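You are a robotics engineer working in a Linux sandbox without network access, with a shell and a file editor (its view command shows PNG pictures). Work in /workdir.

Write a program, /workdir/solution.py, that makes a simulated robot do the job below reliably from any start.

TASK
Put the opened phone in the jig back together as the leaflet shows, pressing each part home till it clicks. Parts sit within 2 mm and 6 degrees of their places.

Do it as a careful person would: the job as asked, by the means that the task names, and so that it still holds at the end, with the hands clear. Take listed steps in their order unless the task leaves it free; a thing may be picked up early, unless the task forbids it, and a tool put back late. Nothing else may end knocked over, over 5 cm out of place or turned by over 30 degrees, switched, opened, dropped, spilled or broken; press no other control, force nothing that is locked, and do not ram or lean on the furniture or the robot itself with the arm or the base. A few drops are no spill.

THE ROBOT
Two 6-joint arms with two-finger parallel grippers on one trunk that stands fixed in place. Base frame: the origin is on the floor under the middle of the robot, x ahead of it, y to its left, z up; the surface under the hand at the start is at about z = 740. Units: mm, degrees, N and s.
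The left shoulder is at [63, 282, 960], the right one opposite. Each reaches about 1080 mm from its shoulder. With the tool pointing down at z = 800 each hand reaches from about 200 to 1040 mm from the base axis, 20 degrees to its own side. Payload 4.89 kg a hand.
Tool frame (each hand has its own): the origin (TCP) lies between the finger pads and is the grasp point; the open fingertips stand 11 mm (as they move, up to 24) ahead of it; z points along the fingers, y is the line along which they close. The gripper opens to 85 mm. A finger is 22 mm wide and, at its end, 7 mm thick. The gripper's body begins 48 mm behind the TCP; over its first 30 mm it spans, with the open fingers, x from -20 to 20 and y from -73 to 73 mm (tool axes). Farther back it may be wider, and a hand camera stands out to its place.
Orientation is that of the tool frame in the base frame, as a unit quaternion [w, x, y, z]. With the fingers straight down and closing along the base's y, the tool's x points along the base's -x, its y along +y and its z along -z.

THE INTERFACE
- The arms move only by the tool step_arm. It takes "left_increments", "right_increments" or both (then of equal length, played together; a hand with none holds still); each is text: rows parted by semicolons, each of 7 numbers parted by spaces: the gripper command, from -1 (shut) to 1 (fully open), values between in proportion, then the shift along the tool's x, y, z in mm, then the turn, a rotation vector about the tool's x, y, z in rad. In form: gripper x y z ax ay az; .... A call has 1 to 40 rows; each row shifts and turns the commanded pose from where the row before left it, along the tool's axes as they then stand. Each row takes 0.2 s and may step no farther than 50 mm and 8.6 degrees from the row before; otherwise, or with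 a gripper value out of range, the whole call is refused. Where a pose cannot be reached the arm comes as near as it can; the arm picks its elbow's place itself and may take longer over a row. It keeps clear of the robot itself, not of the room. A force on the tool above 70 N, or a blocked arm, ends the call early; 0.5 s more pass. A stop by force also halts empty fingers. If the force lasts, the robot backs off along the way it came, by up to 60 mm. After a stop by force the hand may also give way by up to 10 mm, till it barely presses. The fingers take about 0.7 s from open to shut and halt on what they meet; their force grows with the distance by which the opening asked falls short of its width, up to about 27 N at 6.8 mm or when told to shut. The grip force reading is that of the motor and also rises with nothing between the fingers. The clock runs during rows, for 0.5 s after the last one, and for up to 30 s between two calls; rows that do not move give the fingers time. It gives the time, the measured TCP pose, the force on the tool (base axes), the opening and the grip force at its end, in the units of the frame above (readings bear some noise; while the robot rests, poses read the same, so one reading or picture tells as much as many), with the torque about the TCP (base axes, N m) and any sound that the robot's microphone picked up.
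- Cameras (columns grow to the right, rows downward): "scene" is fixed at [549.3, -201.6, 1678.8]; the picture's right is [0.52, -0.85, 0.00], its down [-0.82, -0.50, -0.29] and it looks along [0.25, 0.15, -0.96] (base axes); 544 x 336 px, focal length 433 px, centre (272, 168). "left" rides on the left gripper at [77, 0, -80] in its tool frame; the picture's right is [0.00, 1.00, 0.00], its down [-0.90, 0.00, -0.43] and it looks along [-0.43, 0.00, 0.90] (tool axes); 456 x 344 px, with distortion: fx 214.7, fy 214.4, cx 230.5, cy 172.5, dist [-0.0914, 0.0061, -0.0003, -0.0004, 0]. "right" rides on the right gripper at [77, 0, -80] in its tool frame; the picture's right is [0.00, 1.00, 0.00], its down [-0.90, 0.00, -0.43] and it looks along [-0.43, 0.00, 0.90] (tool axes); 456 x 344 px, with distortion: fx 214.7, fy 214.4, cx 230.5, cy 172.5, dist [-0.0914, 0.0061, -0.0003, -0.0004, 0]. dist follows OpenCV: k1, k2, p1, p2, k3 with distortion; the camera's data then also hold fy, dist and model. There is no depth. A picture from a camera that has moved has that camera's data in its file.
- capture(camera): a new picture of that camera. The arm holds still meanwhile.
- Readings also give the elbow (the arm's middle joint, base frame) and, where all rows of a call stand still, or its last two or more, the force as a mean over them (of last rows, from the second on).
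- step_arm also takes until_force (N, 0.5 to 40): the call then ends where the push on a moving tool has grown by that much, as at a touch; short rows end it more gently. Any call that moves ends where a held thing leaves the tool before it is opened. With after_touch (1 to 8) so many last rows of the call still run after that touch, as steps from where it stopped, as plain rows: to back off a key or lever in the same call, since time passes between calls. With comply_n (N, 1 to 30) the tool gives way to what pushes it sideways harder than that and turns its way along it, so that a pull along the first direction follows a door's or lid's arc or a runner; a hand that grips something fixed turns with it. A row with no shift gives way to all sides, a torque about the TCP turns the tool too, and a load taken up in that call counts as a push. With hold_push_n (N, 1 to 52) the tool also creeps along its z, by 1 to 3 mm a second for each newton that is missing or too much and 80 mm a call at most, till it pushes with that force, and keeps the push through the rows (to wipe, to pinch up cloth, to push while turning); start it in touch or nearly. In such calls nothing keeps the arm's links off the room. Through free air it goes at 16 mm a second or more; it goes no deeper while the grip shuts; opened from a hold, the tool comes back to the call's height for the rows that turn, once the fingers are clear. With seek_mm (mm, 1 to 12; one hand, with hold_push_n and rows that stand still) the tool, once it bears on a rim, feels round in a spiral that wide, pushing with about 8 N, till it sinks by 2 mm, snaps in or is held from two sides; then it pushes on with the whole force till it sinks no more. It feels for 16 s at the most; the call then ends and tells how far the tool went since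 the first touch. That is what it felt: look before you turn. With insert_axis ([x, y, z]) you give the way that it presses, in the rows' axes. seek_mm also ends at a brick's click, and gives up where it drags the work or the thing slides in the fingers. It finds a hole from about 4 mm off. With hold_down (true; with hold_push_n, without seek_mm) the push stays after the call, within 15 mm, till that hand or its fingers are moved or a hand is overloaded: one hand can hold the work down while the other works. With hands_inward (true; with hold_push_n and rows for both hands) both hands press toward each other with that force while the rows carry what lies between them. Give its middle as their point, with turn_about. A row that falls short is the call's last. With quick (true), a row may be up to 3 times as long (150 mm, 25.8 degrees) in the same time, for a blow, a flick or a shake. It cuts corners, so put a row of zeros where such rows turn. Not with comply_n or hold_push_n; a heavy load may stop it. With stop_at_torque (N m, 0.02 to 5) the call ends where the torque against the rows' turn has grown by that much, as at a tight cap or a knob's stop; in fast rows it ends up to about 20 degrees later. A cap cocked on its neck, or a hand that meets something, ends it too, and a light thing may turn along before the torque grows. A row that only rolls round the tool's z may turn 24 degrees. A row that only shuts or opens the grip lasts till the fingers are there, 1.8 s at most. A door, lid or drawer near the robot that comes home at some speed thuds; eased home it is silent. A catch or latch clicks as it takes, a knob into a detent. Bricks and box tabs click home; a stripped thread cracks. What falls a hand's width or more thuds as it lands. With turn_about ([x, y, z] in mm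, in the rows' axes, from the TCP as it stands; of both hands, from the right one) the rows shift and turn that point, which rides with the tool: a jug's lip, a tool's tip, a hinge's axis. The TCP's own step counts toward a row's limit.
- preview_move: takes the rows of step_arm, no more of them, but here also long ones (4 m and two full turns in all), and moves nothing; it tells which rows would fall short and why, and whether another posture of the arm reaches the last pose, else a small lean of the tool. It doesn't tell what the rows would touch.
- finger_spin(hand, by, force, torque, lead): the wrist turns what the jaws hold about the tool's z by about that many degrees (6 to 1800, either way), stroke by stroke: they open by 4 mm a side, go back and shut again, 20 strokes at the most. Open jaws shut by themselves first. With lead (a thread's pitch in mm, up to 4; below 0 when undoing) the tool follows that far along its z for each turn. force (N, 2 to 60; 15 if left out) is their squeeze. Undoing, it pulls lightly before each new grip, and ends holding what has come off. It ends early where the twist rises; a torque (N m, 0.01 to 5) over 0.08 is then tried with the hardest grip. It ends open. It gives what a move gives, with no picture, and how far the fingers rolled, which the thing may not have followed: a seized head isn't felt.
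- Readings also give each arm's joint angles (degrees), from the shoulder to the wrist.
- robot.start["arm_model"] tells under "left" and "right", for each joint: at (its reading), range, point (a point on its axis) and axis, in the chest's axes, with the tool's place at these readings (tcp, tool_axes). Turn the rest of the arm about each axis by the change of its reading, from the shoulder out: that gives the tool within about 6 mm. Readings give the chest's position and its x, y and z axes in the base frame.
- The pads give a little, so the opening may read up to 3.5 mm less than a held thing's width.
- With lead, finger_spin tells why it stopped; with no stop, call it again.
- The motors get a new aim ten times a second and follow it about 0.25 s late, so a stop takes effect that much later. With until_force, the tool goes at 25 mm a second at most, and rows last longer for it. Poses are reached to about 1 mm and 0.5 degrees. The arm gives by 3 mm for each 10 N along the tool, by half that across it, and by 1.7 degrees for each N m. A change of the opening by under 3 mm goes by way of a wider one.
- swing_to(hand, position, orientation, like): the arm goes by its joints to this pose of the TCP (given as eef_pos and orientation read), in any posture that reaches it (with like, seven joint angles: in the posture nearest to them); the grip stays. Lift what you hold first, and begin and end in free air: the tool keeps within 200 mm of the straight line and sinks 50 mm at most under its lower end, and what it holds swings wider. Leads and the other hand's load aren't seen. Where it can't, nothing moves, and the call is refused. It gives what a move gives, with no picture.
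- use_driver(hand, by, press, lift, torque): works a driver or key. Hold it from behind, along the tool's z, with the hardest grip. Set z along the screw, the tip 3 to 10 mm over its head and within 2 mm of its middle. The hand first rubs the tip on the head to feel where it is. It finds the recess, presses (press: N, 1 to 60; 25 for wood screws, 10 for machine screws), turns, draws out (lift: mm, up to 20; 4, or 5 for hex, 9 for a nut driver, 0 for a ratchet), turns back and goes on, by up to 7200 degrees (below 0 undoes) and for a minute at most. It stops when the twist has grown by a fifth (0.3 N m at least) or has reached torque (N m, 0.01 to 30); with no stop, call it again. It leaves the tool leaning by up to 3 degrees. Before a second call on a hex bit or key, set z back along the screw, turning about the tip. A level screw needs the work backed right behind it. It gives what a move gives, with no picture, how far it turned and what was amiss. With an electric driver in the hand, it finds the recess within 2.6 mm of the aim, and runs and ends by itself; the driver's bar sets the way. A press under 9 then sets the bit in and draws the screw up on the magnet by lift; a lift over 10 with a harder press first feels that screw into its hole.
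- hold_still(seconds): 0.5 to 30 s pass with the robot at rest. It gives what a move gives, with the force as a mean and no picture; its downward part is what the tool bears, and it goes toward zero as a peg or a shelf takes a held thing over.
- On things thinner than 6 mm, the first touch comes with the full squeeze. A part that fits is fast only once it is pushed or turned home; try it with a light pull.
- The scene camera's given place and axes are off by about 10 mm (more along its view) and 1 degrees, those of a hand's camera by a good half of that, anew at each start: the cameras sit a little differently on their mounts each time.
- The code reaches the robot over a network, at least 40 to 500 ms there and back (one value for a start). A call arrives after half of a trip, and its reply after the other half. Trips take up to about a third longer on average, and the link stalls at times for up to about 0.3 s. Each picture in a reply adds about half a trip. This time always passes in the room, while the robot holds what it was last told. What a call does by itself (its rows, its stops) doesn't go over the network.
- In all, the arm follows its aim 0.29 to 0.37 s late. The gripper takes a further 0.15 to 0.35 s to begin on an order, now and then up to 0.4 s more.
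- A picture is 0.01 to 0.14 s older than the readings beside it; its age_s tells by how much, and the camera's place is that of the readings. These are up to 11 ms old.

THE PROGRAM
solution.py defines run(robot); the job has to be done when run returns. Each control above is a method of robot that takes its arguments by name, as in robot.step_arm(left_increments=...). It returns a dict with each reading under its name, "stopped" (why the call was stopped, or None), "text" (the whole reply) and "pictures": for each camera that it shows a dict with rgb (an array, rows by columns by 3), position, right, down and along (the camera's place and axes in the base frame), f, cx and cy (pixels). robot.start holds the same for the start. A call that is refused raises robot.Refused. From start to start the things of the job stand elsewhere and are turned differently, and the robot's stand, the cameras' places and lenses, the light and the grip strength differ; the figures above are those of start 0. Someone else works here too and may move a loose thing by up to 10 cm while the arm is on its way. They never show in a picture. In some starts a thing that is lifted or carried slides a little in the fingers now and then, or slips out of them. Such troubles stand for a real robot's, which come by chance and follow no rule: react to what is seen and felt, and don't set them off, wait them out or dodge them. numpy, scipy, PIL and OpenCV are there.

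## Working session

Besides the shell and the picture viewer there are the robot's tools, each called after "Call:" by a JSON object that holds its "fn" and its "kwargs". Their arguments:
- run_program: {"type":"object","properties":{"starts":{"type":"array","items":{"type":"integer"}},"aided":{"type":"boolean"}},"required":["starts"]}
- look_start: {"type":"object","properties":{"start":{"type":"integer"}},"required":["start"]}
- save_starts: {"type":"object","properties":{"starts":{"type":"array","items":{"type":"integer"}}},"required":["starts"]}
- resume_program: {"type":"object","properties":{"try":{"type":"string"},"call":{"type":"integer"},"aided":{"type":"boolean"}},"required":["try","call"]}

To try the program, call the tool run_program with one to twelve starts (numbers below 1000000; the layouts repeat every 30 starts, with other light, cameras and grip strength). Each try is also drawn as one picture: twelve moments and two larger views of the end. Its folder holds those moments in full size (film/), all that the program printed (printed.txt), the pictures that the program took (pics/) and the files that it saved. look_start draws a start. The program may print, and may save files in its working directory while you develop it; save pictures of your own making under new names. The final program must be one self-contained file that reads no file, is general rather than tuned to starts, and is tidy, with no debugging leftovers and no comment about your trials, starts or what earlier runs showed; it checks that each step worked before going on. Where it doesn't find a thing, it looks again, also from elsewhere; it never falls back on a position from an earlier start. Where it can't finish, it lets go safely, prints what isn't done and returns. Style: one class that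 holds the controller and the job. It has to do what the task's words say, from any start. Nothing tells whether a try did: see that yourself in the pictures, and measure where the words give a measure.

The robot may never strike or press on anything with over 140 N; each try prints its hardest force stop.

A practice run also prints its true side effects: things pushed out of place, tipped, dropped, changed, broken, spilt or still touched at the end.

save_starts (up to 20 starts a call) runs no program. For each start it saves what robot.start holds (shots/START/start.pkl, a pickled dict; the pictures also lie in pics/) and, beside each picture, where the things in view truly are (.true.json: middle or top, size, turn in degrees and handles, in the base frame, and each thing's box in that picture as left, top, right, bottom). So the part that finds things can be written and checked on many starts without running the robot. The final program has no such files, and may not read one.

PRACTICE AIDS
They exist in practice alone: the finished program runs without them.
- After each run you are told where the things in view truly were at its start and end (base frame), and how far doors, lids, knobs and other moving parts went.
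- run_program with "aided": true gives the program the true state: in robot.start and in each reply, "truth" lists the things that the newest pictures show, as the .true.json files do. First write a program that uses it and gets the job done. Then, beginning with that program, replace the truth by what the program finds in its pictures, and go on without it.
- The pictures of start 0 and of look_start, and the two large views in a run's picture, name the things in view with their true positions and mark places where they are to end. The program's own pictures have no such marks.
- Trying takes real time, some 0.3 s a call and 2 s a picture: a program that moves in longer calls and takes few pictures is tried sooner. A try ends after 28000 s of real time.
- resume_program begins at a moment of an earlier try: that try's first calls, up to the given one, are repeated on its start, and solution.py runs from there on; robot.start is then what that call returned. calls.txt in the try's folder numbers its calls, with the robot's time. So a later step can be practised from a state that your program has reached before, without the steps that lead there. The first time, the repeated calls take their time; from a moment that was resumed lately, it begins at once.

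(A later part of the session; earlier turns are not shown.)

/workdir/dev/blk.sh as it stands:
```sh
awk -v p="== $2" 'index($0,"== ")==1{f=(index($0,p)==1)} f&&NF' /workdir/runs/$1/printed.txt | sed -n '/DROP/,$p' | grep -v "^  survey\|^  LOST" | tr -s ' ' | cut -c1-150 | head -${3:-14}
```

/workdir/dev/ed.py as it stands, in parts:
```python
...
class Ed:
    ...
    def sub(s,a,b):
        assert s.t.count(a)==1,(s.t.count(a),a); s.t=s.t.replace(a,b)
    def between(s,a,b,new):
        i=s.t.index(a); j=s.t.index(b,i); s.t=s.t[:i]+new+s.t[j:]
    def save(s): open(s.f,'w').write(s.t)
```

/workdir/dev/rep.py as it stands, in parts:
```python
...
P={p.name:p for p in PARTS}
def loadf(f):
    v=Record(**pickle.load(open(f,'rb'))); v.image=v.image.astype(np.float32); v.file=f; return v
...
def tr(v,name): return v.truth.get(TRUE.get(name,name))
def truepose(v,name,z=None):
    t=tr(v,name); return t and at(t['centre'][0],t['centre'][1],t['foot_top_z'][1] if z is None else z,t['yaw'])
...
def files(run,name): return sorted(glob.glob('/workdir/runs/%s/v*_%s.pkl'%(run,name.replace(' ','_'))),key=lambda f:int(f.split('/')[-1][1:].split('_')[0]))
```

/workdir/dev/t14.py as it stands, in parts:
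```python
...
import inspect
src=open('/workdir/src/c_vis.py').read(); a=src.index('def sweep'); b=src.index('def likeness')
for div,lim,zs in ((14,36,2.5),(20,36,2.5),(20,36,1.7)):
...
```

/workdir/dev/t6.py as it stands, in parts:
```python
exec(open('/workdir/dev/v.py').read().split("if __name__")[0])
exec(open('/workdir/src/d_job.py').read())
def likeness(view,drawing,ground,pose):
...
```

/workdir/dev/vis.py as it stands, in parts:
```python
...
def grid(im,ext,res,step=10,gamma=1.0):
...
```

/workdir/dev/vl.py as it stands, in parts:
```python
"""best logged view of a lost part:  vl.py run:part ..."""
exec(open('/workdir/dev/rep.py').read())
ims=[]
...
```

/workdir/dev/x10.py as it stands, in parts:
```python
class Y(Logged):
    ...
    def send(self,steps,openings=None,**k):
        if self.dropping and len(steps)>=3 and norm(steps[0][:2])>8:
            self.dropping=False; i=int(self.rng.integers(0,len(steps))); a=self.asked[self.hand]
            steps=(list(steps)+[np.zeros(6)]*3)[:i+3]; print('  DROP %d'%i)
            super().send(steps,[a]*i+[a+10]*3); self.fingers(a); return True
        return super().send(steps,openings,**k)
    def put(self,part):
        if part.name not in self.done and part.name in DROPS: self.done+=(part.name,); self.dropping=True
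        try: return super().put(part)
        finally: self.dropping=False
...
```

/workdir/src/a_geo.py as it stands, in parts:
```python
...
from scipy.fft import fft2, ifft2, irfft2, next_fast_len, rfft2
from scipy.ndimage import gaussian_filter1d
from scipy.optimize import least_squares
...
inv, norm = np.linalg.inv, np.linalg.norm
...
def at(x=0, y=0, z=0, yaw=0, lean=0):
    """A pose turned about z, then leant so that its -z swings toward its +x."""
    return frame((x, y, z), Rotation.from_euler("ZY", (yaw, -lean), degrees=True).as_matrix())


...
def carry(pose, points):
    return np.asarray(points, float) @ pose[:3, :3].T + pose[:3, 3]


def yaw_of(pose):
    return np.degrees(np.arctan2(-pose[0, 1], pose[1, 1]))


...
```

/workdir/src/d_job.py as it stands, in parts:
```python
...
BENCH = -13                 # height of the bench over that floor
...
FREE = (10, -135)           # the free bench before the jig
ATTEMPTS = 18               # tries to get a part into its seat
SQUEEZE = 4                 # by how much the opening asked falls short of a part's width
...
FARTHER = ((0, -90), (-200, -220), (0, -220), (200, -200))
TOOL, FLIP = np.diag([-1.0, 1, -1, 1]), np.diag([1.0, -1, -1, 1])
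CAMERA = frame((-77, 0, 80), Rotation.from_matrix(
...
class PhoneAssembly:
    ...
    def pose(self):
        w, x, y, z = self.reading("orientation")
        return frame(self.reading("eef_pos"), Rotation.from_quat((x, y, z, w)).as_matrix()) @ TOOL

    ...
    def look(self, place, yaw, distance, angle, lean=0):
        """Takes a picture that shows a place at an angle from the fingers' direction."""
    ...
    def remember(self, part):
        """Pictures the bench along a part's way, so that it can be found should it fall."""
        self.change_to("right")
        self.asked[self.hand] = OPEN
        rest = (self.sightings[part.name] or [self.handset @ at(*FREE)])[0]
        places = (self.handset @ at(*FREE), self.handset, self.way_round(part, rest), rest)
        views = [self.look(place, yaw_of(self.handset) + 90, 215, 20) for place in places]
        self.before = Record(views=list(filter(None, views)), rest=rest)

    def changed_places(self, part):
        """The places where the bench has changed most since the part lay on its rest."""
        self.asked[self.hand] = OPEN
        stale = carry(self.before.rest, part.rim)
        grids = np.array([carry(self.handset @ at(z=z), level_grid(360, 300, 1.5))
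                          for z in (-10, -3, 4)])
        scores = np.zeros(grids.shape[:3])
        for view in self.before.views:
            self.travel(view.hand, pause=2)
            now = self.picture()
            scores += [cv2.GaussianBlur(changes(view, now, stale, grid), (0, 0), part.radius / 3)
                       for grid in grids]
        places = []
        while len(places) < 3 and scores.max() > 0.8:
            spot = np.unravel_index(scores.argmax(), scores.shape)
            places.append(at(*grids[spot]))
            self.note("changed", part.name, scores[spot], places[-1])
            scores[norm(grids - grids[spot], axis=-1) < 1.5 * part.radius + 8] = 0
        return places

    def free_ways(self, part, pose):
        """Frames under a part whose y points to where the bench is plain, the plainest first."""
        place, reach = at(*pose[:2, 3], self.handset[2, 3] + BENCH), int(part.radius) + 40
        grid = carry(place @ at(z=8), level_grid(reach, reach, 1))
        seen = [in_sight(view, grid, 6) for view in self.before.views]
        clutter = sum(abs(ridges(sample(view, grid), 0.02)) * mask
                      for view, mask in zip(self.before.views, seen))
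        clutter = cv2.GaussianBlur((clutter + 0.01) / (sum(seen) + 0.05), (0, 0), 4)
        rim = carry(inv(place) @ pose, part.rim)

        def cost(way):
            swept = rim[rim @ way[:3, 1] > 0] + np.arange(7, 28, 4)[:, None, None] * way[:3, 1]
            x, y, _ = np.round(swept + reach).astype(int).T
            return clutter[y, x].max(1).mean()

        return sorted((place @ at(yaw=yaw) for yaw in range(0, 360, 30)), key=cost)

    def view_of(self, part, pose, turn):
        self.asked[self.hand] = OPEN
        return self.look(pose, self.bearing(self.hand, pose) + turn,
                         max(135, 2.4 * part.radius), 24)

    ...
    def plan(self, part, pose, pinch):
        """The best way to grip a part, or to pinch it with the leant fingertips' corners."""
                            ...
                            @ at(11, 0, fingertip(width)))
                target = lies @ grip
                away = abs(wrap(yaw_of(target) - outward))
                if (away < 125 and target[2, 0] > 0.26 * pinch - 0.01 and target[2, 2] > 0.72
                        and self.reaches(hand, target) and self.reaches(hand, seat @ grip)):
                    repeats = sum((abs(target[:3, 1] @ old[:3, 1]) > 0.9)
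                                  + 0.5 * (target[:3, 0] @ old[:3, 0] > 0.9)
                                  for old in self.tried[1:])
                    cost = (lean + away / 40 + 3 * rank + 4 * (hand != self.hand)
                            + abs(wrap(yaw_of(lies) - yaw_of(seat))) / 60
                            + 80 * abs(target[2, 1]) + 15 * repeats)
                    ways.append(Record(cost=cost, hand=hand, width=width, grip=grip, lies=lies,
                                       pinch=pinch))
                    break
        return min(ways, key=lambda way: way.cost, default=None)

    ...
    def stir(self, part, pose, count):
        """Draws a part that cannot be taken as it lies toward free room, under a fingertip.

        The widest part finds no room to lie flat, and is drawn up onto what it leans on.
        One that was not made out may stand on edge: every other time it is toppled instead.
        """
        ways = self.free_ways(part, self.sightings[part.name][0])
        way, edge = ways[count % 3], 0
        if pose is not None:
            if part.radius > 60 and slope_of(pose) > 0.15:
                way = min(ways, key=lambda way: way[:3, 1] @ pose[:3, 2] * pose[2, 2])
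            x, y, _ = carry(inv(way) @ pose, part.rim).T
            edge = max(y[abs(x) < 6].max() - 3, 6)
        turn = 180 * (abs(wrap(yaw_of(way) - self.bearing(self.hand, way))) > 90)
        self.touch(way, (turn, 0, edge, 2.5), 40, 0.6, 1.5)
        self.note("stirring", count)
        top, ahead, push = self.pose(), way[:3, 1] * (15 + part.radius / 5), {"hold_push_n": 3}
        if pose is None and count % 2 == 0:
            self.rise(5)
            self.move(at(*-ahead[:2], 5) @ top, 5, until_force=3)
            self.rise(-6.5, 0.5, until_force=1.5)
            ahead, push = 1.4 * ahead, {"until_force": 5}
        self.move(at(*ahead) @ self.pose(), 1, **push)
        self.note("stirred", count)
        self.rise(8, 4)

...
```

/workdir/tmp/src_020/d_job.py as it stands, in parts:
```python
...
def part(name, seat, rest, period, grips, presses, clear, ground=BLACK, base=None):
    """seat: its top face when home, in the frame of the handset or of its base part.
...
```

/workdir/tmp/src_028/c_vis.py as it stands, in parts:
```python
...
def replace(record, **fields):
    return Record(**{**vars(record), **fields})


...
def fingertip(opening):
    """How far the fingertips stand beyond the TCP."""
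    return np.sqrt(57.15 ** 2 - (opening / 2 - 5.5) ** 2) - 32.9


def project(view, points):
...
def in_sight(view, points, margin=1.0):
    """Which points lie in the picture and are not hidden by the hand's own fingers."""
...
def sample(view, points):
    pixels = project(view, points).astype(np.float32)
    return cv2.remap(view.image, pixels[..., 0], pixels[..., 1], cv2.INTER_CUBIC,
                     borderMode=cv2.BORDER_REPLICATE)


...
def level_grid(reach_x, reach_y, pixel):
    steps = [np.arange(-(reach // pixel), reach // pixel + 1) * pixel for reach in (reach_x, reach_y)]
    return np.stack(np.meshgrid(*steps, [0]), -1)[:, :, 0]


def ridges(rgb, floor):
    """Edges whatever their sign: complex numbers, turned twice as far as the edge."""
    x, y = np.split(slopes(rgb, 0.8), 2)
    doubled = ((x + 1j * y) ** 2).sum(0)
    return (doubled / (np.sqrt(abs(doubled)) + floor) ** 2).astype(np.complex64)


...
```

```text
truly, at the end (base frame, mm): green port board middle [777.0, -96.0, 755.0], turned -45.0 degrees; blue main board middle [739.0, -45.0, 754.0], turned -45.0 degrees; large shield can middle [567.0, 13.0, 753.0], turned -51.0 degrees; small shield can middle [614.0, 54.0, 753.0], turned -51.0 degrees; large camera middle [675.0, 185.0, 755.0], turned -51.0 degrees; sim card middle [941.0, -138.0, 753.0], turned -29.0 degrees; grey camera cover middle [706.0, -13.0, 757.0], turned -45.0 degrees; black loudspeaker middle [783.0, -90.0, 757.0], turned -45.0 degrees; orange-tipped battery middle [751.0, -69.0, 756.0], turned -45.0 degrees; teal back cover middle [742.0, -49.0, 758.0], turned -45.0 degrees





























































































































































































































































































































































































































































































































































































































































































































































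


































































































































































































































































































































































































































































































































































































































































































































































































































































































































































































































































































































































































































































































































































































































































































































































































































































































































































































































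end

start 14: the program ran to its end; ended at 984 s after 563 calls; force stops 0; side effects: none; picture: runs/029_start14/film.png
truly, at the start (base frame, mm): earpiece middle [617.0, 60.0, 755.0], turned -33.0 degrees; small camera middle [643.0, 107.0, 755.0], turned -33.0 degrees; green port board middle [885.0, -213.0, 755.0], turned -52.0 degrees; blue main board middle [509.0, 15.0, 754.0], turned 57.0 degrees; large shield can middle [549.0, -51.0, 753.0], turned -33.0 degrees; small shield can middle [581.0, 2.0, 753.0], turned -33.0 degrees; large camera middle [599.0, 146.0, 755.0], turned -33.0 degrees; sim card middle [951.0, -164.0, 753.0], turned -52.0 degrees; grey camera cover middle [558.0, 93.0, 752.0], turned -33.0 degrees; black loudspeaker middle [849.0, -166.0, 753.0], turned -52.0 degrees; orange-tipped battery middle [802.0, -240.0, 756.0], turned 128.0 degrees; teal back cover middle [829.0, 20.0, 758.0], turned -38.0 degrees; blue parts rest middle [563.0, 50.0, 746.0], turned -33.0 degrees; blue parts rest middle [869.0, -188.0, 746.0], turned -52.0 degrees; open handset middle [742.0, -50.0, 754.0], turned -45.0 degrees; charger board middle [967.0, -313.0, 757.0], turned -45.0 degrees
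truly, at the end (base frame, mm): green port board middle [778.0, -96.0, 755.0], turned 134.0 degrees; blue main board middle [739.0, -46.0, 754.0], turned -45.0 degrees; large shield can middle [549.0, -51.0, 753.0], turned -33.0 degrees; small shield can middle [581.0, 2.0, 753.0], turned -33.0 degrees; large camera middle [599.0, 146.0, 755.0], turned -33.0 degrees; sim card middle [951.0, -164.0, 753.0], turned -52.0 degrees; grey camera cover middle [706.0, -13.0, 757.0], turned -45.0 degrees; black loudspeaker middle [783.0, -91.0, 757.0], turned -45.0 degrees; orange-tipped battery middle [751.0, -69.0, 756.0], turned -45.0 degrees; teal back cover middle [743.0, -50.0, 758.0], turned -45.0 degrees



















































































































































































































































































































































































































































































































































































































































































































































































































































































































































































































































































































































































































































































































































































































































































































































































































































































































































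












































































































































































































































































































































































































































































































































































































































































































































































































































end

start 15: the program ran to its end; ended at 1009 s after 515 calls; force stops 0; side effects: none; picture: runs/029_start15/film.png
truly, at the start (base frame, mm): earpiece middle [617.0, 71.0, 755.0], turned -26.0 degrees; green port board middle [887.0, -239.0, 755.0], turned -41.0 degrees; blue main board middle [515.0, 14.0, 754.0], turned 64.0 degrees; large shield can middle [563.0, -47.0, 753.0], turned -26.0 degrees; small shield can middle [589.0, 9.0, 753.0], turned -26.0 degrees; large camera middle [588.0, 154.0, 755.0], turned -26.0 degrees; sim card middle [942.0, -179.0, 753.0], turned -41.0 degrees; grey camera cover middle [554.0, 98.0, 752.0], turned -26.0 degrees; black loudspeaker middle [841.0, -200.0, 753.0], turned -41.0 degrees; orange-tipped battery middle [810.0, -283.0, 756.0], turned 139.0 degrees; teal back cover middle [835.0, 0.0, 758.0], turned -46.0 degrees; open handset middle [742.0, -50.0, 754.0], turned -45.0 degrees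; blue parts rest middle [564.0, 55.0, 746.0], turned -26.0 degrees; blue parts rest middle [865.0, -218.0, 746.0], turned -41.0 degrees; phone leaflet middle [970.0, 176.0, 873.0], turned -43.0 degrees; blue parts rest middle [835.0, 0.0, 749.0], turned -46.0 degrees
truly, at the end (base frame, mm): earpiece middle [617.0, 71.0, 755.0], turned -26.0 degrees; green port board middle [777.0, -96.0, 755.0], turned -46.0 degrees; blue main board middle [738.0, -46.0, 754.0], turned -46.0 degrees; large shield can middle [563.0, -47.0, 753.0], turned -26.0 degrees; small shield can middle [589.0, 9.0, 753.0], turned -26.0 degrees; large camera middle [588.0, 154.0, 755.0], turned -26.0 degrees; sim card middle [944.0, -177.0, 753.0], turned -41.0 degrees; grey camera cover middle [706.0, -13.0, 757.0], turned -45.0 degrees; black loudspeaker middle [783.0, -91.0, 757.0], turned -45.0 degrees; orange-tipped battery middle [751.0, -69.0, 756.0], turned -45.0 degrees; teal back cover middle [742.0, -50.0, 758.0], turned -45.0 degrees










































































































































































































































































































































































































































































































































































































































































































































































































































































































































































































































































































































































































































































































































































































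





















































































































































































































































































































































































































































































































































































































































































































































































































































































































































































































































































































































































end

start 16: the program ran to its end; ended at 697 s after 409 calls; force stops 0; side effects: none; picture: runs/029_start16/film.png
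truly, at the start (base frame, mm): earpiece middle [641.0, 122.0, 755.0], turned -16.0 degrees; small camera middle [652.0, 175.0, 755.0], turned -16.0 degrees; green port board middle [946.0, -139.0, 755.0], turned -41.0 degrees; blue main board middle [551.0, 47.0, 754.0], turned 74.0 degrees; large shield can middle [609.0, -5.0, 753.0], turned -16.0 degrees; small shield can middle [624.0, 56.0, 753.0], turned -16.0 degrees; large camera middle [598.0, 198.0, 755.0], turned -16.0 degrees; sim card middle [1001.0, -78.0, 753.0], turned -41.0 degrees; grey camera cover middle [575.0, 136.0, 752.0], turned -16.0 degrees; black loudspeaker middle [901.0, -99.0, 753.0], turned -41.0 degrees; orange-tipped battery middle [868.0, -181.0, 756.0], turned 139.0 degrees; teal back cover middle [865.0, 54.0, 758.0], turned -41.0 degrees; phone leaflet middle [911.0, 237.0, 873.0], turned -44.0 degrees; blue parts rest middle [592.0, 96.0, 746.0], turned -16.0 degrees; open handset middle [742.0, -50.0, 754.0], turned -45.0 degrees; blue parts rest middle [865.0, 54.0, 749.0], turned -41.0 degrees
truly, at the end (base frame, mm): blue main board middle [739.0, -45.0, 754.0], turned -45.0 degrees; large shield can middle [609.0, -5.0, 753.0], turned -16.0 degrees; small shield can middle [624.0, 56.0, 753.0], turned -16.0 degrees; large camera middle [598.0, 198.0, 755.0], turned -16.0 degrees; sim card middle [1004.0, -77.0, 753.0], turned -42.0 degrees; grey camera cover middle [706.0, -13.0, 757.0], turned -45.0 degrees; black loudspeaker middle [784.0, -90.0, 757.0], turned -45.0 degrees; orange-tipped battery middle [752.0, -69.0, 756.0], turned -45.0 degrees; teal back cover middle [743.0, -49.0, 758.0], turned -46.0 degrees



































































































































































































































































































































































































































































































































































































































































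




























































































































































































































































































































































































































































































































































































































































































































































































































































































































































































































































































































































































































































































































































































































































































































































































































































































































































































































































































































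end

start 18: the program ran to its end; ended at 661 s after 406 calls; force stops 0; side effects: none; picture: runs/029_start18/film.png
truly, at the start (base frame, mm): earpiece middle [663.0, 132.0, 755.0], turned -56.0 degrees; green port board middle [879.0, -219.0, 755.0], turned -31.0 degrees; blue main board middle [546.0, 133.0, 754.0], turned 34.0 degrees; large shield can middle [557.0, 56.0, 753.0], turned -56.0 degrees; small shield can middle [608.0, 92.0, 753.0], turned -56.0 degrees; large camera middle [680.0, 218.0, 755.0], turned -56.0 degrees; sim card middle [922.0, -150.0, 753.0], turned -31.0 degrees; grey camera cover middle [622.0, 186.0, 752.0], turned -56.0 degrees; black loudspeaker middle [827.0, -189.0, 753.0], turned -31.0 degrees; orange-tipped battery middle [811.0, -276.0, 756.0], turned 149.0 degrees; teal back cover middle [816.0, 30.0, 758.0], turned -42.0 degrees; blue parts rest middle [609.0, 144.0, 746.0], turned -56.0 degrees; open handset middle [742.0, -50.0, 754.0], turned -45.0 degrees; phone leaflet middle [921.0, 183.0, 873.0], turned -45.0 degrees; blue parts rest middle [854.0, -202.0, 746.0], turned -31.0 degrees; blue parts rest middle [816.0, 30.0, 749.0], turned -42.0 degrees
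truly, at the end (base frame, mm): earpiece middle [663.0, 132.0, 755.0], turned -56.0 degrees; green port board middle [777.0, -95.0, 755.0], turned -45.0 degrees; blue main board middle [739.0, -45.0, 754.0], turned -45.0 degrees; large shield can middle [557.0, 56.0, 753.0], turned -56.0 degrees; small shield can middle [608.0, 92.0, 753.0], turned -56.0 degrees; large camera middle [680.0, 218.0, 755.0], turned -56.0 degrees; sim card middle [923.0, -151.0, 753.0], turned -31.0 degrees; grey camera cover middle [706.0, -12.0, 757.0], turned -45.0 degrees; black loudspeaker middle [783.0, -90.0, 757.0], turned -43.0 degrees; teal back cover middle [742.0, -49.0, 758.0], turned -45.0 degrees
































































































































































































































































































































































































































































































































































































































































































































































































































































































































































































































































































































































































































































































































































































































































































































































































































































































































































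































































































































































































































































































































































































































































































































































































































































































































































































































end
```

```bash
cd /workdir; python3 dev/sum3.py 029 | cut -c1-320 | grep -v '^  [0-9]* *$'; sh dev/blk.sh 029_start14 "port board" 70 | grep -v "changed\|   true"
```

```text
port board
  12 mG(122,24,40 t0 z-13)cEG>i*Pi ok
  13 mG(87,-5,-1 t0 z-3)cEGSTOPPEDx(86,-3,-1 t0 z-3)EBxESTIREG>i*Pi ok
  14 mG(99,9,-3 t0 z-13)cEBxEBxESTIRESTOPPEDGx(105,31,-3 t0 z-13)EBxESTIREBx(100,49,-3 t0 z-13)ESTOPPEDG>177iSiPPSiPPSiPPS(t177 z-1)eceDGx(58,-9,180 t174 z-2) FAIL home
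  15 mG(196,6,176 t174 z-10)cedeSTIReceDGx(206,-20,165 t163 z-10)eDGturnedcc(t0 z-13)EGSTOPPEDx(-6,-127,-34 t0 z-13)EGx(-8,-126,-32 t0 z-13)ESTIREGSTOPPEDx(-15,-147,-33 t0 z-13)EG>i*Pi ok
  16 mG(103,34,18 t0 z-13)cEGx(103,34,18 t0 z-8)EBx(103,34,18 t0 z-13)ESTIREG>i*Pi ok
  18 mG(85,-7,0 t0 z-3)cEGx(85,-8,0 t0 z-3)EBxESTIRESTOPPEDG>i*Pi ok
  4  mG(128,4,-10 t0 z-13)cEG>i*Si ok
  6  mG(126,21,-2 t0 z-8)cEG>i*Pi ok
  8  mG(82,-11,0 t24 z-3)cESTOPPEDGx(86,-15,2 t0 z-3)EBxESTIREBx(108,-11,8 t0 z-13)EBxESTIREG>i*Si ok
  9  mG(166,18,6 t18 z-8)cEG>i*Pi ok
main board
camera cover
  14 m(t0 z-3)EG>i*Pi ok
loudspeaker
battery
back cover
  16 mG(-2,70,2 t14 z-13)cEG>i*Pi ok
1 of 60
 DROP 1
 true [98.76 9.4 -3.03] tilt 0 z [-13. -10.]
 examined m1.59 L0.75 tilt 1 [ 99.08 9.14 -12.34 -3.28] true [-0.32 0.25 0.25] tilt 0 z [-13. -10.]
 blocked port board [ 2.71 -0.24 7.62]
 MISSED at [ 97.27 9.76 24.72 176.89] 44.6 0.2
 true [98.76 9.4 -3.03] tilt 0 z [-13. -10.]
 examined m1.58 L0.74 tilt 1 [ 99.06 9.19 -12.25 -3.35] true [-0.3 0.2 0.31] tilt 0 z [-13. -10.]
 blocked port board [ 3.62 -0.53 12.29]
 MISSED at [99.18 9.12 30.62 86.38] 19.9 0.0
 true [98.76 9.4 -3.03] tilt 0 z [-13. -10.]
 examined m1.58 L0.75 tilt 0 [ 99.18 9.12 -12.54 -3.34] true [-0.44 0.27 0.3 ] tilt 0 z [-13. -10.]
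 stirring 0 [102.94 25.45 14.22 -14.88] f [0.0, 0.0, 0.9] 
 stirred 0 [108.53 44.05 13.82 -14.88] f [-0.1, -0.1, 2.7] 
 examined m1.53 L0.77 tilt 1 [104.34 27.53 -12.43 -3.3 ] true [0.08 0.26 0.27] tilt 0 z [-13. -10.]
 STOPPED stopped in row 5 (right hand): the held thing left the tool; the commanded pose is now the measured one
 gripped right 38.0 yaw -48 lean 20 [1.4 0.78 3.42] op 34.1 0.6 true [0.55 2.94 0.14] tilt 0 z [-13. -9.]
 MISSED at [106.33 27.29 18.02 -3.1 ] 34.1 0.1
 true [105.13 31.32 -3.03] tilt 0 z [-13. -10.]
 examined m1.58 L0.76 tilt 0 [105.38 31.17 -12.27 -2.79] true [-0.24 0.14 -0.25] tilt 0 z [-13. -10.]
 blocked port board [ 2.47 -0.04 5.9 ]
 MISSED at [106.41 33.02 25.12 86.98] 20.7 0.1
 true [105.13 31.32 -3.03] tilt 0 z [-13. -10.]
 examined m1.59 L0.75 tilt 1 [105.41 31.17 -12.56 -2.8 ] true [-0.25 0.15 -0.22] tilt 0 z [-13. -10.]
 stirring 1 [100.83 47.23 11.52 14.95] f [0.7, -1.2, 0.5] 
 stirred 1 [95.82 66.12 11.42 14.84] f [1.0, -1.5, 2.8] 
 examined m1.54 L0.75 tilt 2 [100.1 49.1 -12.49 -2.8 ] true [ 0.15 -0.08 -0.21] tilt 0 z [-13. -10.]
 blocked port board [2.41 0.59 7.09]
 MISSED at [ 97.79 48.15 24.52 177.03] 44.4 0.1
 true [100.19 49. -3.03] tilt 0 z [-13. -10.]
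 examined m1.58 L0.73 tilt 1 [100.17 48.96 -12.35 -2.86] true [ 0.04 0.05 -0.17] tilt 0 z [-13. -10.]
 STOPPED stopped in row 5 (right hand): the held thing left the tool; the commanded pose is now the measured one
 gripped right 14.0 yaw 42 lean 20 [ 1.75 -0.21 2.33] op 14.1 10.0 true [ -0.25 -1.39 178.54] tilt 177 z [-14. -9.]
 over [ 0.05 0.1 9.7 -0.09] low 9.6 op 14.1/13.9 true [ 0.18 -1.25 179.06] tilt 177 z [ 8. 14.]
 releasing [-0.23 0.24 3.7 -0.09] low 3.6 op 14.1/13.8 f [-0.4, 0.2, 0.1]
 inspected m0.46 q0.59 [ 1.46 -1.78 -3.94] true [ 0.94 -1.86 176.97] tilt 178 z [-1. 4.]
 sliding [ 0.37 -1.01] low 3.0 op 0.0/22.9 f [-0.2, 0.1, 1.2]
 slid [-1.96 0.47] low 2.8 op 0.0/23.4 f [-0.8, 0.5, 2.8]
 inspected m0.46 q0.71 [-0.3 0.13 0.41] true [ -0.47 -0.45 179.97] tilt 176 z [-2. 5.]
 pressed [-0.97 1.46] low 2.3 op 0.0/23.0 f [1.0, 1.5, 6.8]
 pressed [ 0.51 -6.81] low 1.8 op 0.0/23.2 f [-2.3, -1.5, 15.4]
 sliding [-1.89 -0.73] low 3.2 op 0.0/22.9 f [-0.5, 0.2, -0.7]
 slid [-1.75 -0.59] low 2.7 op 0.0/22.7 f [-0.3, 0.2, 2.3]
 inspected m0.42 q0.64 [-0.35 -0.35 -0.19] true [ -1.18 0.26 178.97] tilt 174 z [-2. 5.]
 pressed [-2.03 0.54] low 2.1 op 0.0/23.5 f [0.5, -0.6, 7.8]
 pressed [ 0.16 -6.6 ] low 2.0 op 0.0/23.0 f [-0.3, -0.8, 8.3]
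 sliding [-1.96 -1.37] low 3.3 op 0.0/24.0 f [-0.6, -0.6, -0.5]
 slid [-1.75 -0.73] low 2.4 op 0.0/22.6 f [0.0, -0.5, 3.7]
 inspected m0.47 q0.69 [-0.22 0.26 0.09] true [ -0.47 0.97 179.97] tilt 174 z [-2. 5.]
 pressed [-0.4 0.33] low 2.2 op 0.0/22.8 f [-0.4, -0.7, 7.2]
 pressed [-1.04 -8.08] low 1.8 op 0.0/23.2 f [-0.4, 0.1, 11.4]
 sliding [-1.11 0.33] low 3.2 op 0.0/23.1 f [-0.5, 0.4, 1.1]
 slid [-0.97 -0.09] low 2.2 op 0.0/23.1 f [0.6, -0.2, 6.3]
 examined m1.32 L0.23 tilt 3 [57.86 -8.68 2.97 -1.57] true [ -0.16 -0.31 179.6 ] tilt 177 z [-1. 4.]
 examined m1.34 L0.13 tilt 3 [58. -8.6 2.88 -1.58] true [ -0.29 -0.39 179.61] tilt 177 z [-1. 4.]
 examined m1.74 L-1.00 tilt 3 [58. -8.61 2.89 -1.6 ] true [ -0.3 -0.39 179.63] tilt 177 z [-1. 4.]
 gripped right 38.0 yaw -47 lean 32 [3.06 0.72 2.33] op 34.3 0.2 true [ 0.37 -0.49 179.68] tilt 176 z [-2. 4.]
 MISSED at [54.9 -9.1 34.52 -1.67] 34.3 0.0
 true [ 57.73 -8.96 179.97] tilt 174 z [-2. 5.]
 GAVE UP the port board did not click home
```

```bash
cd /workdir && cat > tmp/e.py <<'EOF'
import sys; sys.path.insert(0,'/workdir/dev')
from ed import Ed
e=Ed('src/c_vis.py')
e.t+='''
def clutter(views, grid):
    """How rich in edges the views are round each point of a grid."""
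    seen = [in_sight(view, grid, 6) for view in views]
    edges = sum(abs(ridges(sample(view, grid), 0.02)) * mask for view, mask in zip(views, seen))
    return cv2.GaussianBlur((edges + 0.01) / (sum(seen) + 0.05), (0, 0), 2)

'''
e.t=e.t.replace('* valid\n\n\ndef clutter','* valid\n\n\ndef clutter')
e.save()
e=Ed('src/d_job.py')
e.between('    def free_ways(self','    def view_of(self','''    def crowding(self, points):
        """How near each of some points lies to an edge that the bench had before the part fell."""
        x, y, _ = np.moveaxis((carry(inv(self.handset), points) - BENCH_GRID[0, 0]) / 1.5, -1, 0)
        return map_coordinates(self.before.clutter, (y, x), order=1, mode="nearest")

    def free_ways(self, part, pose):
        """Frames under a part whose y points to where the bench is plain, the plainest first."""
        rim, ways = carry(pose, part.rim), []
        for yaw in range(0, 360, 30):
            way = at(*pose[:2, 3], self.handset[2, 3] + BENCH, yaw)
            leading = rim[carry(inv(way), rim)[:, 1] > 0]
            swept = self.crowding([leading + step * way[:3, 1] for step in range(6, 37, 3)])
            ways.append((swept[:5].max(0).mean() + swept.max(0).mean(), way))
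        return [way for _, way in sorted(ways, key=lambda entry: entry[0])]

''')
e.sub('''        views = [self.look(place, yaw_of(self.handset) + 90, 215, 20) for place in places]
        self.before = Record(views=list(filter(None, views)), rest=rest)
''','''        views = list(filter(None, (self.look(place, yaw_of(self.handset) + 90, 215, 20)
                                   for place in places)))
        self.before = Record(views=views, rest=rest,
                             clutter=clutter(views, carry(self.handset @ at(z=-5), BENCH_GRID)))
''')
e.sub('''        grids = np.array([carry(self.handset @ at(z=z), level_grid(360, 300, 1.5))
                          for z in (-10, -3, 4)])
''','''        grids = np.array([carry(self.handset @ at(z=z), BENCH_GRID) for z in (-10, -3, 4)])
''')
e.sub('''TOOL, FLIP =''','''BENCH_GRID = level_grid(360, 300, 1.5)
TOOL, FLIP =''')
e.sub('''                    cost = (lean + away / 40''','''                    tips = carry(target, [[(x, side * (width / 2 + gap), -fingertip(width))
                                           for side in (-1, 1) for gap in (2, 6, 10)]
                                          for x in (10, 3, -4, -11)])
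                    cost = (lean + away / 40''')
e.sub('''+ 80 * abs(target[2, 1]) + 15 * repeats)''','''+ 80 * abs(target[2, 1]) + 15 * repeats
                            + CR * pinch * self.crowding(tips).max(1).mean())''')
e.sub('(15 + part.radius / 5)','(20 + part.radius / 7)')
e.sub('ATTEMPTS = 18 ','ATTEMPTS = 30 ')
e.t=e.t.replace('CR * pinch','100 * pinch')
e.save()
e=Ed('src/a_geo.py'); e.sub('import gaussian_filter1d','import gaussian_filter1d, map_coordinates'); e.save()
e=Ed('dev/x10.py')
e.sub('''        if self.dropping and len(steps)>=3 and norm(steps[0][:2])>8:
            self.dropping=False; i=int(self.rng.integers(0,len(steps))); a=self.asked[self.hand]''','''        if self.dropping and norm(steps[0][:2])>8 and self.dropping==2: self.dropping=1
        elif self.dropping and norm(steps[0][:2])>8:
            self.dropping=False; i=max(0,int(self.rng.integers(-1,sum(norm(s)>0 for s in steps)))); a=self.asked[self.hand]''')
e.sub('self.dropping=True','self.dropping=int(self.rng.integers(1,3))')
e.save()
EOF
python3 tmp/e.py; tail -12 src/c_vis.py; cat > tmp/t.py <<'EOF'
exec(open('/workdir/dev/rep.py').read())
class J(PhoneAssembly):
    def __init__(s): pass
ims=[]
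for run,name in (('029_start14','port board'),('028_start4','port board'),('028_start14','port board'),('029_start16','port board'),('028_start7','port board'),('029_start13','port board'),('028_start8','loudspeaker'),('028_start13','battery')):
    fs=files(run,name)
    i=[i for i,f in enumerate(fs) if '_assemble_' in f][0]
    B=[loadf(f) for f in [f for f in fs[:i] if '_remember_' in f][-4:]]
    v=next(v for v in (loadf(f) for f in fs[i+1:] if 'view_of' in f) if tr(v,name) and norm(project(v,truepose(v,name)[:3,3])-(230,172))<80)
    j=J(); j.handset=v.handset; j.before=Record(views=B,clutter=clutter(B,carry(j.handset@at(z=-5),BENCH_GRID))); T=truepose(v,name)
    j.seated={}; j.tried=[]; j.hand='right'; j.reply={'chest position':(0,0,960)}
    W=j.free_ways(P[name],T); w=j.plan(P[name],T,True); print(np.percentile(j.before.clutter,[30,50,70,90,99]),w.cost)
    im=np.ascontiguousarray(v.image[...,::-1].clip(0,255).astype(np.uint8)); c=project(v,T[:3,3])
    for k,y in enumerate(W[:3]): cv2.line(im,tuple(map(int,c)),tuple(map(int,project(v,T[:3,3]+y[:3,1]*(40-7*k)))),(0,0,255) if k==0 else (0,255,255),1)
    for s in (-1,1): cv2.polylines(im,[project(v,carry(w.lies@w.grip,[(x,s*(w.width/2+g),-fingertip(w.width)) for x,g in((11,3),(11,10),(-11,10),(-11,3))])).astype(np.int32)],True,(255,0,255))
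    ims.append(cv2.getRectSubPix(im,(300,300),(float(c[0]),float(c[1]))))
cv2.imwrite('/workdir/tmp/a.png',np.vstack([np.hstack(ims[:4]),np.hstack(ims[4:]),cv2.resize(np.dstack([j.before.clutter[60:-60]*600]*3).clip(0,255).astype(np.uint8),(1200,400))]))
EOF
python3 tmp/t.py
```

```text
    new -= np.median((new - old)[valid], 0)
    beyond = np.maximum(new - cv2.dilate(old, None), cv2.erode(old, None) - new).max(-1)
    return np.clip(beyond / 0.1 - 0.4, 0, 1) * valid



def clutter(views, grid):
    """How rich in edges the views are round each point of a grid."""
    seen = [in_sight(view, grid, 6) for view in views]
    edges = sum(abs(ridges(sample(view, grid), 0.02)) * mask for view, mask in zip(views, seen))
    return cv2.GaussianBlur((edges + 0.01) / (sum(seen) + 0.05), (0, 0), 2)

[0.16 0.2  0.21 0.64 0.82] 60.249818208055444
[0.17 0.2  0.2  0.63 0.82] 82.5428855017901
[0.18 0.2  0.2  0.64 0.82] 70.83408560569012
[0.13 0.2  0.2  0.63 0.82] 72.68080766089278
[0.19 0.2  0.22 0.65 0.83] 58.247070687258486
[0.16 0.2  0.21 0.63 0.82] 75.74961931955158
[0.14 0.2  0.2  0.59 0.82] 70.2794208676689
[0.15 0.2  0.2  0.6  0.82] 63.05133286241986
```

View /workdir/tmp/a.png

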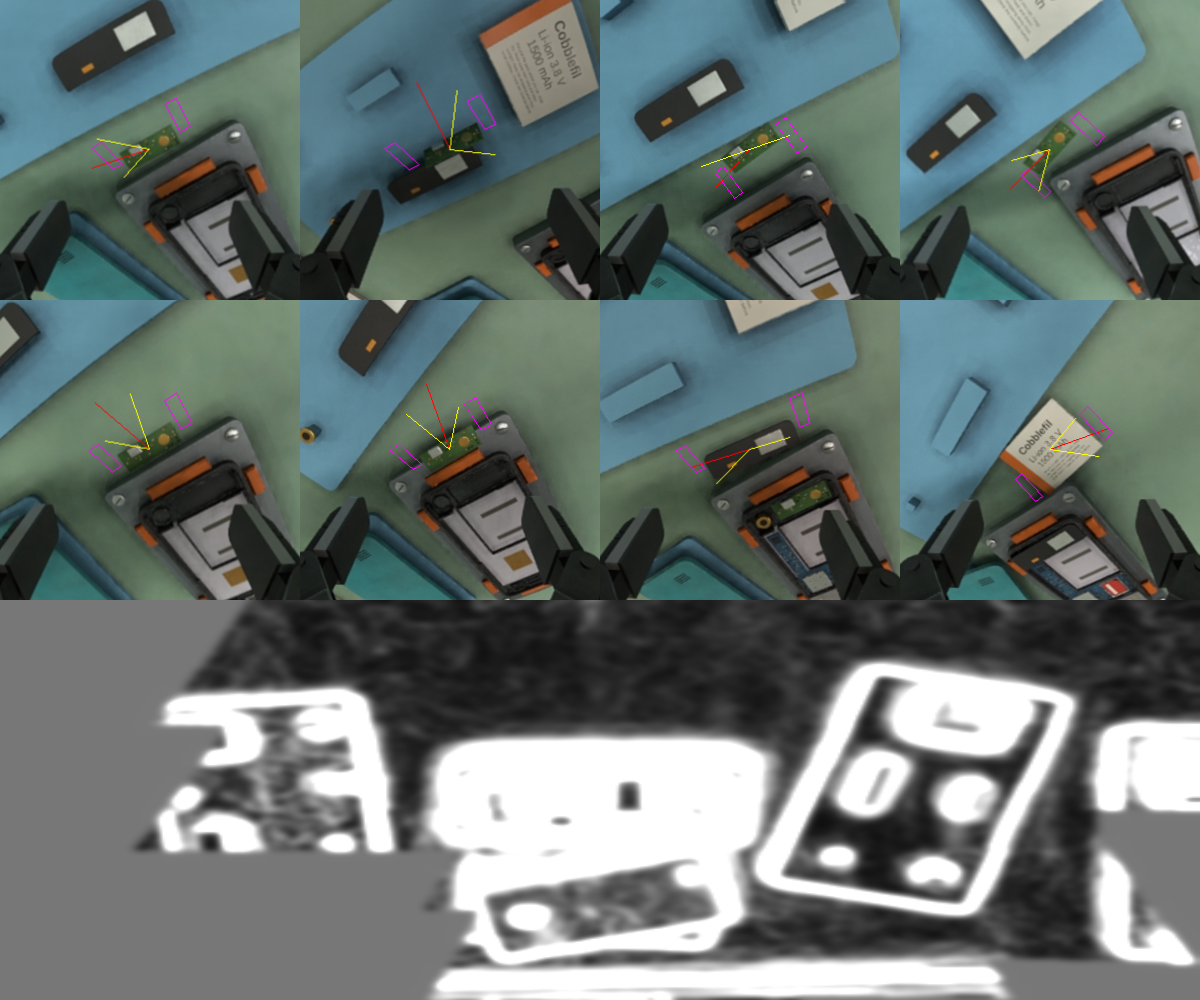

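```bash
cd /workdir && sed -i 's/+ 100 \* pinch \* self.crowding/+ 40 * pinch * self.crowding/' src/d_job.py && cat > dev/cfg.py <<'EOF'
ATTEMPTS=14
SEED=0; FLIPS=False; SKIP=('port board','camera cover','loudspeaker'); DROPS=('small camera','earpiece','coin motor','small can','large can','large camera','sim card','back cover')
EOF
sed -i "s/print('\\\\n'\*3000+'end')/print(' '*3000+'end')/" dev/hooks.py; grep -n "3000" dev/hooks.py; sh dev/build.sh dev/hooks.py dev/x10.py dev/cfg.py
```

```text
59:        print(' '*3000+'end')
```

Call:
{"fn": "run_program", "kwargs": {"starts": [1,2,3,5,7,10,11,17,19,20], "aided": true}}

```text
start 1: the program ran to its end; ended at 1423 s after 821 calls; force stops 0; side effects: none; picture: runs/030_start1/film.png
truly, at the start (base frame, mm): earpiece middle [620.0, 113.0, 755.0], turned -28.0 degrees; small camera middle [642.0, 162.0, 755.0], turned -28.0 degrees; green port board middle [899.0, -220.0, 755.0], turned -44.0 degrees; blue main board middle [517.0, 57.0, 754.0], turned 62.0 degrees; large shield can middle [564.0, -5.0, 753.0], turned -28.0 degrees; small shield can middle [591.0, 51.0, 753.0], turned -28.0 degrees; large camera middle [594.0, 196.0, 755.0], turned -28.0 degrees; sim card middle [958.0, -163.0, 753.0], turned -44.0 degrees; grey camera cover middle [558.0, 140.0, 752.0], turned -28.0 degrees; black loudspeaker middle [856.0, -178.0, 753.0], turned -44.0 degrees; orange-tipped battery middle [819.0, -259.0, 756.0], turned 136.0 degrees; teal back cover middle [847.0, 16.0, 758.0], turned -44.0 degrees; blue parts rest middle [567.0, 97.0, 746.0], turned -28.0 degrees; open handset middle [742.0, -50.0, 754.0], turned -45.0 degrees; phone leaflet middle [988.0, 137.0, 873.0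], turned -48.0 degrees; blue parts rest middle [879.0, -198.0, 746.0], turned -44.0 degrees
truly, at the end (base frame, mm): earpiece middle [699.0, -6.0, 755.0], turned -44.0 degrees; small camera middle [712.0, 6.0, 755.0], turned 48.0 degrees; green port board middle [899.0, -220.0, 755.0], turned -44.0 degrees; blue main board middle [738.0, -46.0, 754.0], turned -45.0 degrees; large shield can middle [737.0, -22.0, 755.0], turned -44.0 degrees; small shield can middle [698.0, -30.0, 755.0], turned -46.0 degrees; large camera middle [710.0, -18.0, 756.0], turned -44.0 degrees; sim card middle [716.0, -44.0, 755.0], turned -45.0 degrees; grey camera cover middle [559.0, 141.0, 752.0], turned -28.0 degrees; black loudspeaker middle [856.0, -178.0, 753.0], turned -44.0 degrees; teal back cover middle [742.0, -49.0, 758.0], turned -45.0 degrees
                                                                                                                                                                                                                                                                                                                                                                                                                                                                                                                                                                                                                                                                                                                                                                                                                                                                                                                                                                                                                                                                                                                                                                                                                                                                                                                                                                                                                                                                                                                                                                                                   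                                                                                                                                                                                                                                                                                                                                                                                                                                                                                                                                                                                                                                                                                                                                                                                                                                                                                                                                                                                             end

start 2: the program ran to its end; ended at 4503 s after 2027 calls; force stops 0; side effects: none; picture: runs/030_start2/film.png
truly, at the start (base frame, mm): earpiece middle [615.0, 88.0, 755.0], turned -67.0 degrees; small camera middle [663.0, 113.0, 755.0], turned -67.0 degrees; green port board middle [943.0, -195.0, 755.0], turned -42.0 degrees; blue main board middle [501.0, 111.0, 754.0], turned 23.0 degrees; large shield can middle [497.0, 33.0, 753.0], turned -67.0 degrees; small shield can middle [553.0, 59.0, 753.0], turned -67.0 degrees; large camera middle [648.0, 169.0, 755.0], turned -67.0 degrees; sim card middle [1000.0, -135.0, 753.0], turned -42.0 degrees; grey camera cover middle [585.0, 149.0, 752.0], turned -67.0 degrees; black loudspeaker middle [899.0, -154.0, 753.0], turned -42.0 degrees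; orange-tipped battery middle [866.0, -236.0, 756.0], turned 138.0 degrees; teal back cover middle [855.0, 4.0, 758.0], turned -52.0 degrees; blue parts rest middle [565.0, 110.0, 746.0], turned -67.0 degrees; open handset middle [742.0, -50.0, 754.0], turned -45.0 degrees; blue parts rest middle [922.0, -173.0, 746.0], turned -42.0 degrees; charger board middle [967.0, -313.0, 757.0], turned -45.0 degrees
truly, at the end (base frame, mm): green port board middle [943.0, -195.0, 755.0], turned -42.0 degrees; blue main board middle [738.0, -45.0, 754.0], turned -45.0 degrees; large shield can middle [737.0, -22.0, 755.0], turned -46.0 degrees; small shield can middle [692.0, -18.0, 756.0], turned -55.0 degrees; sim card middle [632.0, -120.0, 740.0], turned -141.0 degrees; grey camera cover middle [585.0, 149.0, 752.0], turned -67.0 degrees; black loudspeaker middle [899.0, -154.0, 753.0], turned -42.0 degrees; orange-tipped battery middle [751.0, -69.0, 756.0], turned -45.0 degrees; teal back cover middle [742.0, -49.0, 758.0], turned -45.0 degrees
                                                                                                                                                                                                                                                                                                                                                                                                                                                                                                                                                                                                                                                                                                                                                                                                                                                                                                                                                                                                                                                                                                                                                                                                                                                                                                                                                                                    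                                                                                                                                                                                                                                                                                                                                                                                                                                                                                                                                                                                                                                                                                                                                                                                                                                                                                                                                                                                                                                                                                                                                                                                                            end

start 3: the program ran to its end; ended at 2345 s after 1109 calls; force stops 0; side effects: none; picture: runs/030_start3/film.png
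truly, at the start (base frame, mm): earpiece middle [640.0, 119.0, 755.0], turned -38.0 degrees; small camera middle [669.0, 164.0, 755.0], turned -38.0 degrees; green port board middle [907.0, -208.0, 755.0], turned -32.0 degrees; blue main board middle [528.0, 83.0, 754.0], turned 52.0 degrees; large shield can middle [563.0, 14.0, 753.0], turned -38.0 degrees; small shield can middle [599.0, 64.0, 753.0], turned -38.0 degrees; large camera middle [629.0, 206.0, 755.0], turned -38.0 degrees; sim card middle [952.0, -140.0, 753.0], turned -32.0 degrees; grey camera cover middle [583.0, 158.0, 752.0], turned -38.0 degrees; black loudspeaker middle [856.0, -176.0, 753.0], turned -32.0 degrees; orange-tipped battery middle [837.0, -263.0, 756.0], turned 148.0 degrees; teal back cover middle [789.0, 63.0, 758.0], turned -38.0 degrees; blue parts rest middle [585.0, 114.0, 746.0], turned -38.0 degrees; blue parts rest middle [789.0, 63.0, 749.0], turned -38.0 degrees; phone leaflet middle [981.0, 127.0, 873.0], turned -45.0 degrees; blue parts rest middle [882.0, -191.0, 746.0], turned -32.0 degrees
truly, at the end (base frame, mm): earpiece middle [700.0, -6.0, 755.0], turned 133.0 degrees; small camera middle [712.0, 6.0, 755.0], turned -45.0 degrees; green port board middle [907.0, -208.0, 755.0], turned -32.0 degrees; blue main board middle [739.0, -46.0, 754.0], turned -45.0 degrees; large shield can middle [738.0, -22.0, 755.0], turned -44.0 degrees; small shield can middle [698.0, -30.0, 755.0], turned -45.0 degrees; large camera middle [711.0, -18.0, 756.0], turned -44.0 degrees; sim card middle [743.0, -68.0, 753.0], turned -57.0 degrees; grey camera cover middle [583.0, 158.0, 752.0], turned -38.0 degrees; black loudspeaker middle [856.0, -176.0, 753.0], turned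 -32.0 degrees; orange-tipped battery middle [752.0, -69.0, 757.0], turned -45.0 degrees; teal back cover middle [743.0, -50.0, 758.0], turned -45.0 degrees
                                                                                                                                                                                                                                                                                                                                                                                                                                                                                                                                                                                                                                                                                                                                                                                                                                                                                                                                                                                                                                                                                                                                                                                                                                                                                                                                                                                                                                                                                                                                                                                                                                                                                                                                                                                                                                                                                                                                                                                                                                                                                                                                                                                                                                                                                                                                   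                                                                                                                                                                                                                                                             end

start 5: the program ran to its end; ended at 1477 s after 827 calls; force stops 0; side effects: none; picture: runs/030_start5/film.png
truly, at the start (base frame, mm): earpiece middle [597.0, 72.0, 755.0], turned -29.0 degrees; green port board middle [901.0, -211.0, 755.0], turned -49.0 degrees; blue main board middle [493.0, 19.0, 754.0], turned 61.0 degrees; large shield can middle [538.0, -44.0, 753.0], turned -29.0 degrees; small shield can middle [566.0, 12.0, 753.0], turned -29.0 degrees; large camera middle [573.0, 156.0, 755.0], turned -29.0 degrees; sim card middle [964.0, -159.0, 753.0], turned -49.0 degrees; grey camera cover middle [536.0, 101.0, 752.0], turned -29.0 degrees; black loudspeaker middle [861.0, -165.0, 753.0], turned -49.0 degrees; orange-tipped battery middle [818.0, -242.0, 756.0], turned 131.0 degrees; teal back cover middle [858.0, 39.0, 758.0], turned -43.0 degrees; blue parts rest middle [544.0, 58.0, 746.0], turned -29.0 degrees; phone leaflet middle [945.0, 188.0, 873.0], turned -43.0 degrees; blue parts rest middle [882.0, -187.0, 746.0], turned -49.0 degrees; open handset middle [742.0, -50.0, 754.0], turned -45.0 degrees; charger board middle [967.0, -313.0, 757.0], turned -45.0 degrees
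truly, at the end (base frame, mm): earpiece middle [699.0, -6.0, 755.0], turned -45.0 degrees; small camera middle [712.0, 6.0, 755.0], turned 46.0 degrees; green port board middle [900.0, -212.0, 755.0], turned -49.0 degrees; blue main board middle [738.0, -45.0, 754.0], turned -45.0 degrees; large shield can middle [738.0, -22.0, 755.0], turned -45.0 degrees; small shield can middle [698.0, -30.0, 755.0], turned -46.0 degrees; large camera middle [711.0, -17.0, 756.0], turned -47.0 degrees; sim card middle [716.0, -44.0, 755.0], turned -42.0 degrees; grey camera cover middle [536.0, 101.0, 752.0], turned -29.0 degrees; black loudspeaker middle [861.0, -166.0, 753.0], turned -49.0 degrees; orange-tipped battery middle [751.0, -69.0, 756.0], turned -45.0 degrees; teal back cover middle [742.0, -49.0, 758.0], turned -45.0 degrees
                                                                                                                                                                                                                                                                                                                                                                                                                                                                                                                                                                                                                                                                                                                                                                                                                                                                                                                                                                                                                                                                                                                                                                                                                                                                                                                                                                                                                                                                                                                                                                                                                      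                                                                                                                                                                                                                                                                                                                                                                                                                                                                                                                                                                                                                                                                                                                                                                                                                                                                                                                                                                          end

start 7: the program ran to its end; ended at 2193 s after 1075 calls; force stops 0; side effects: none; picture: runs/030_start7/film.png
truly, at the start (base frame, mm): earpiece middle [625.0, 100.0, 755.0], turned -43.0 degrees; small camera middle [659.0, 142.0, 755.0], turned -43.0 degrees; green port board middle [946.0, -189.0, 755.0], turned -45.0 degrees; blue main board middle [511.0, 74.0, 754.0], turned 47.0 degrees; large shield can middle [539.0, 2.0, 753.0], turned -43.0 degrees; small shield can middle [580.0, 49.0, 753.0], turned -43.0 degrees; large camera middle [622.0, 187.0, 755.0], turned -43.0 degrees; sim card middle [1005.0, -133.0, 753.0], turned -45.0 degrees; grey camera cover middle [573.0, 143.0, 752.0], turned -43.0 degrees; black loudspeaker middle [904.0, -147.0, 753.0], turned -45.0 degrees; orange-tipped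 battery middle [867.0, -227.0, 756.0], turned 135.0 degrees; teal back cover middle [864.0, 14.0, 758.0], turned -50.0 degrees; blue parts rest middle [570.0, 99.0, 746.0], turned -43.0 degrees; open handset middle [742.0, -50.0, 754.0], turned -45.0 degrees; blue parts rest middle [926.0, -167.0, 746.0], turned -45.0 degrees; charger board middle [967.0, -313.0, 757.0], turned -45.0 degrees
truly, at the end (base frame, mm): green port board middle [946.0, -189.0, 755.0], turned -45.0 degrees; blue main board middle [738.0, -46.0, 754.0], turned -45.0 degrees; large shield can middle [737.0, -22.0, 755.0], turned -45.0 degrees; small shield can middle [697.0, -31.0, 755.0], turned -45.0 degrees; large camera middle [710.0, -18.0, 756.0], turned 47.0 degrees; sim card middle [831.0, -118.0, 740.0], turned 134.0 degrees; grey camera cover middle [573.0, 143.0, 752.0], turned -43.0 degrees; black loudspeaker middle [904.0, -147.0, 753.0], turned -45.0 degrees; orange-tipped battery middle [751.0, -69.0, 756.0], turned -45.0 degrees; teal back cover middle [742.0, -50.0, 758.0], turned -45.0 degrees
                                                                                                                                                                                                                                                                                                                                                                                                                                                                                                                                                                                                                                                                                                                                                                                                                                                                                                                                                                                                                                                                                                                                                                                                                                                                                                                                    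                                                                                                                                                                                                                                                                                                                                                                                                                                                                                                                                                                                                                                                                                                                                                                                                                                                                                                                                                                                                                                                                                                                                                                                                                                                            end

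start 10: the program ran to its end; ended at 1606 s after 926 calls; force stops 0; side effects: none; picture: runs/030_start10/film.png
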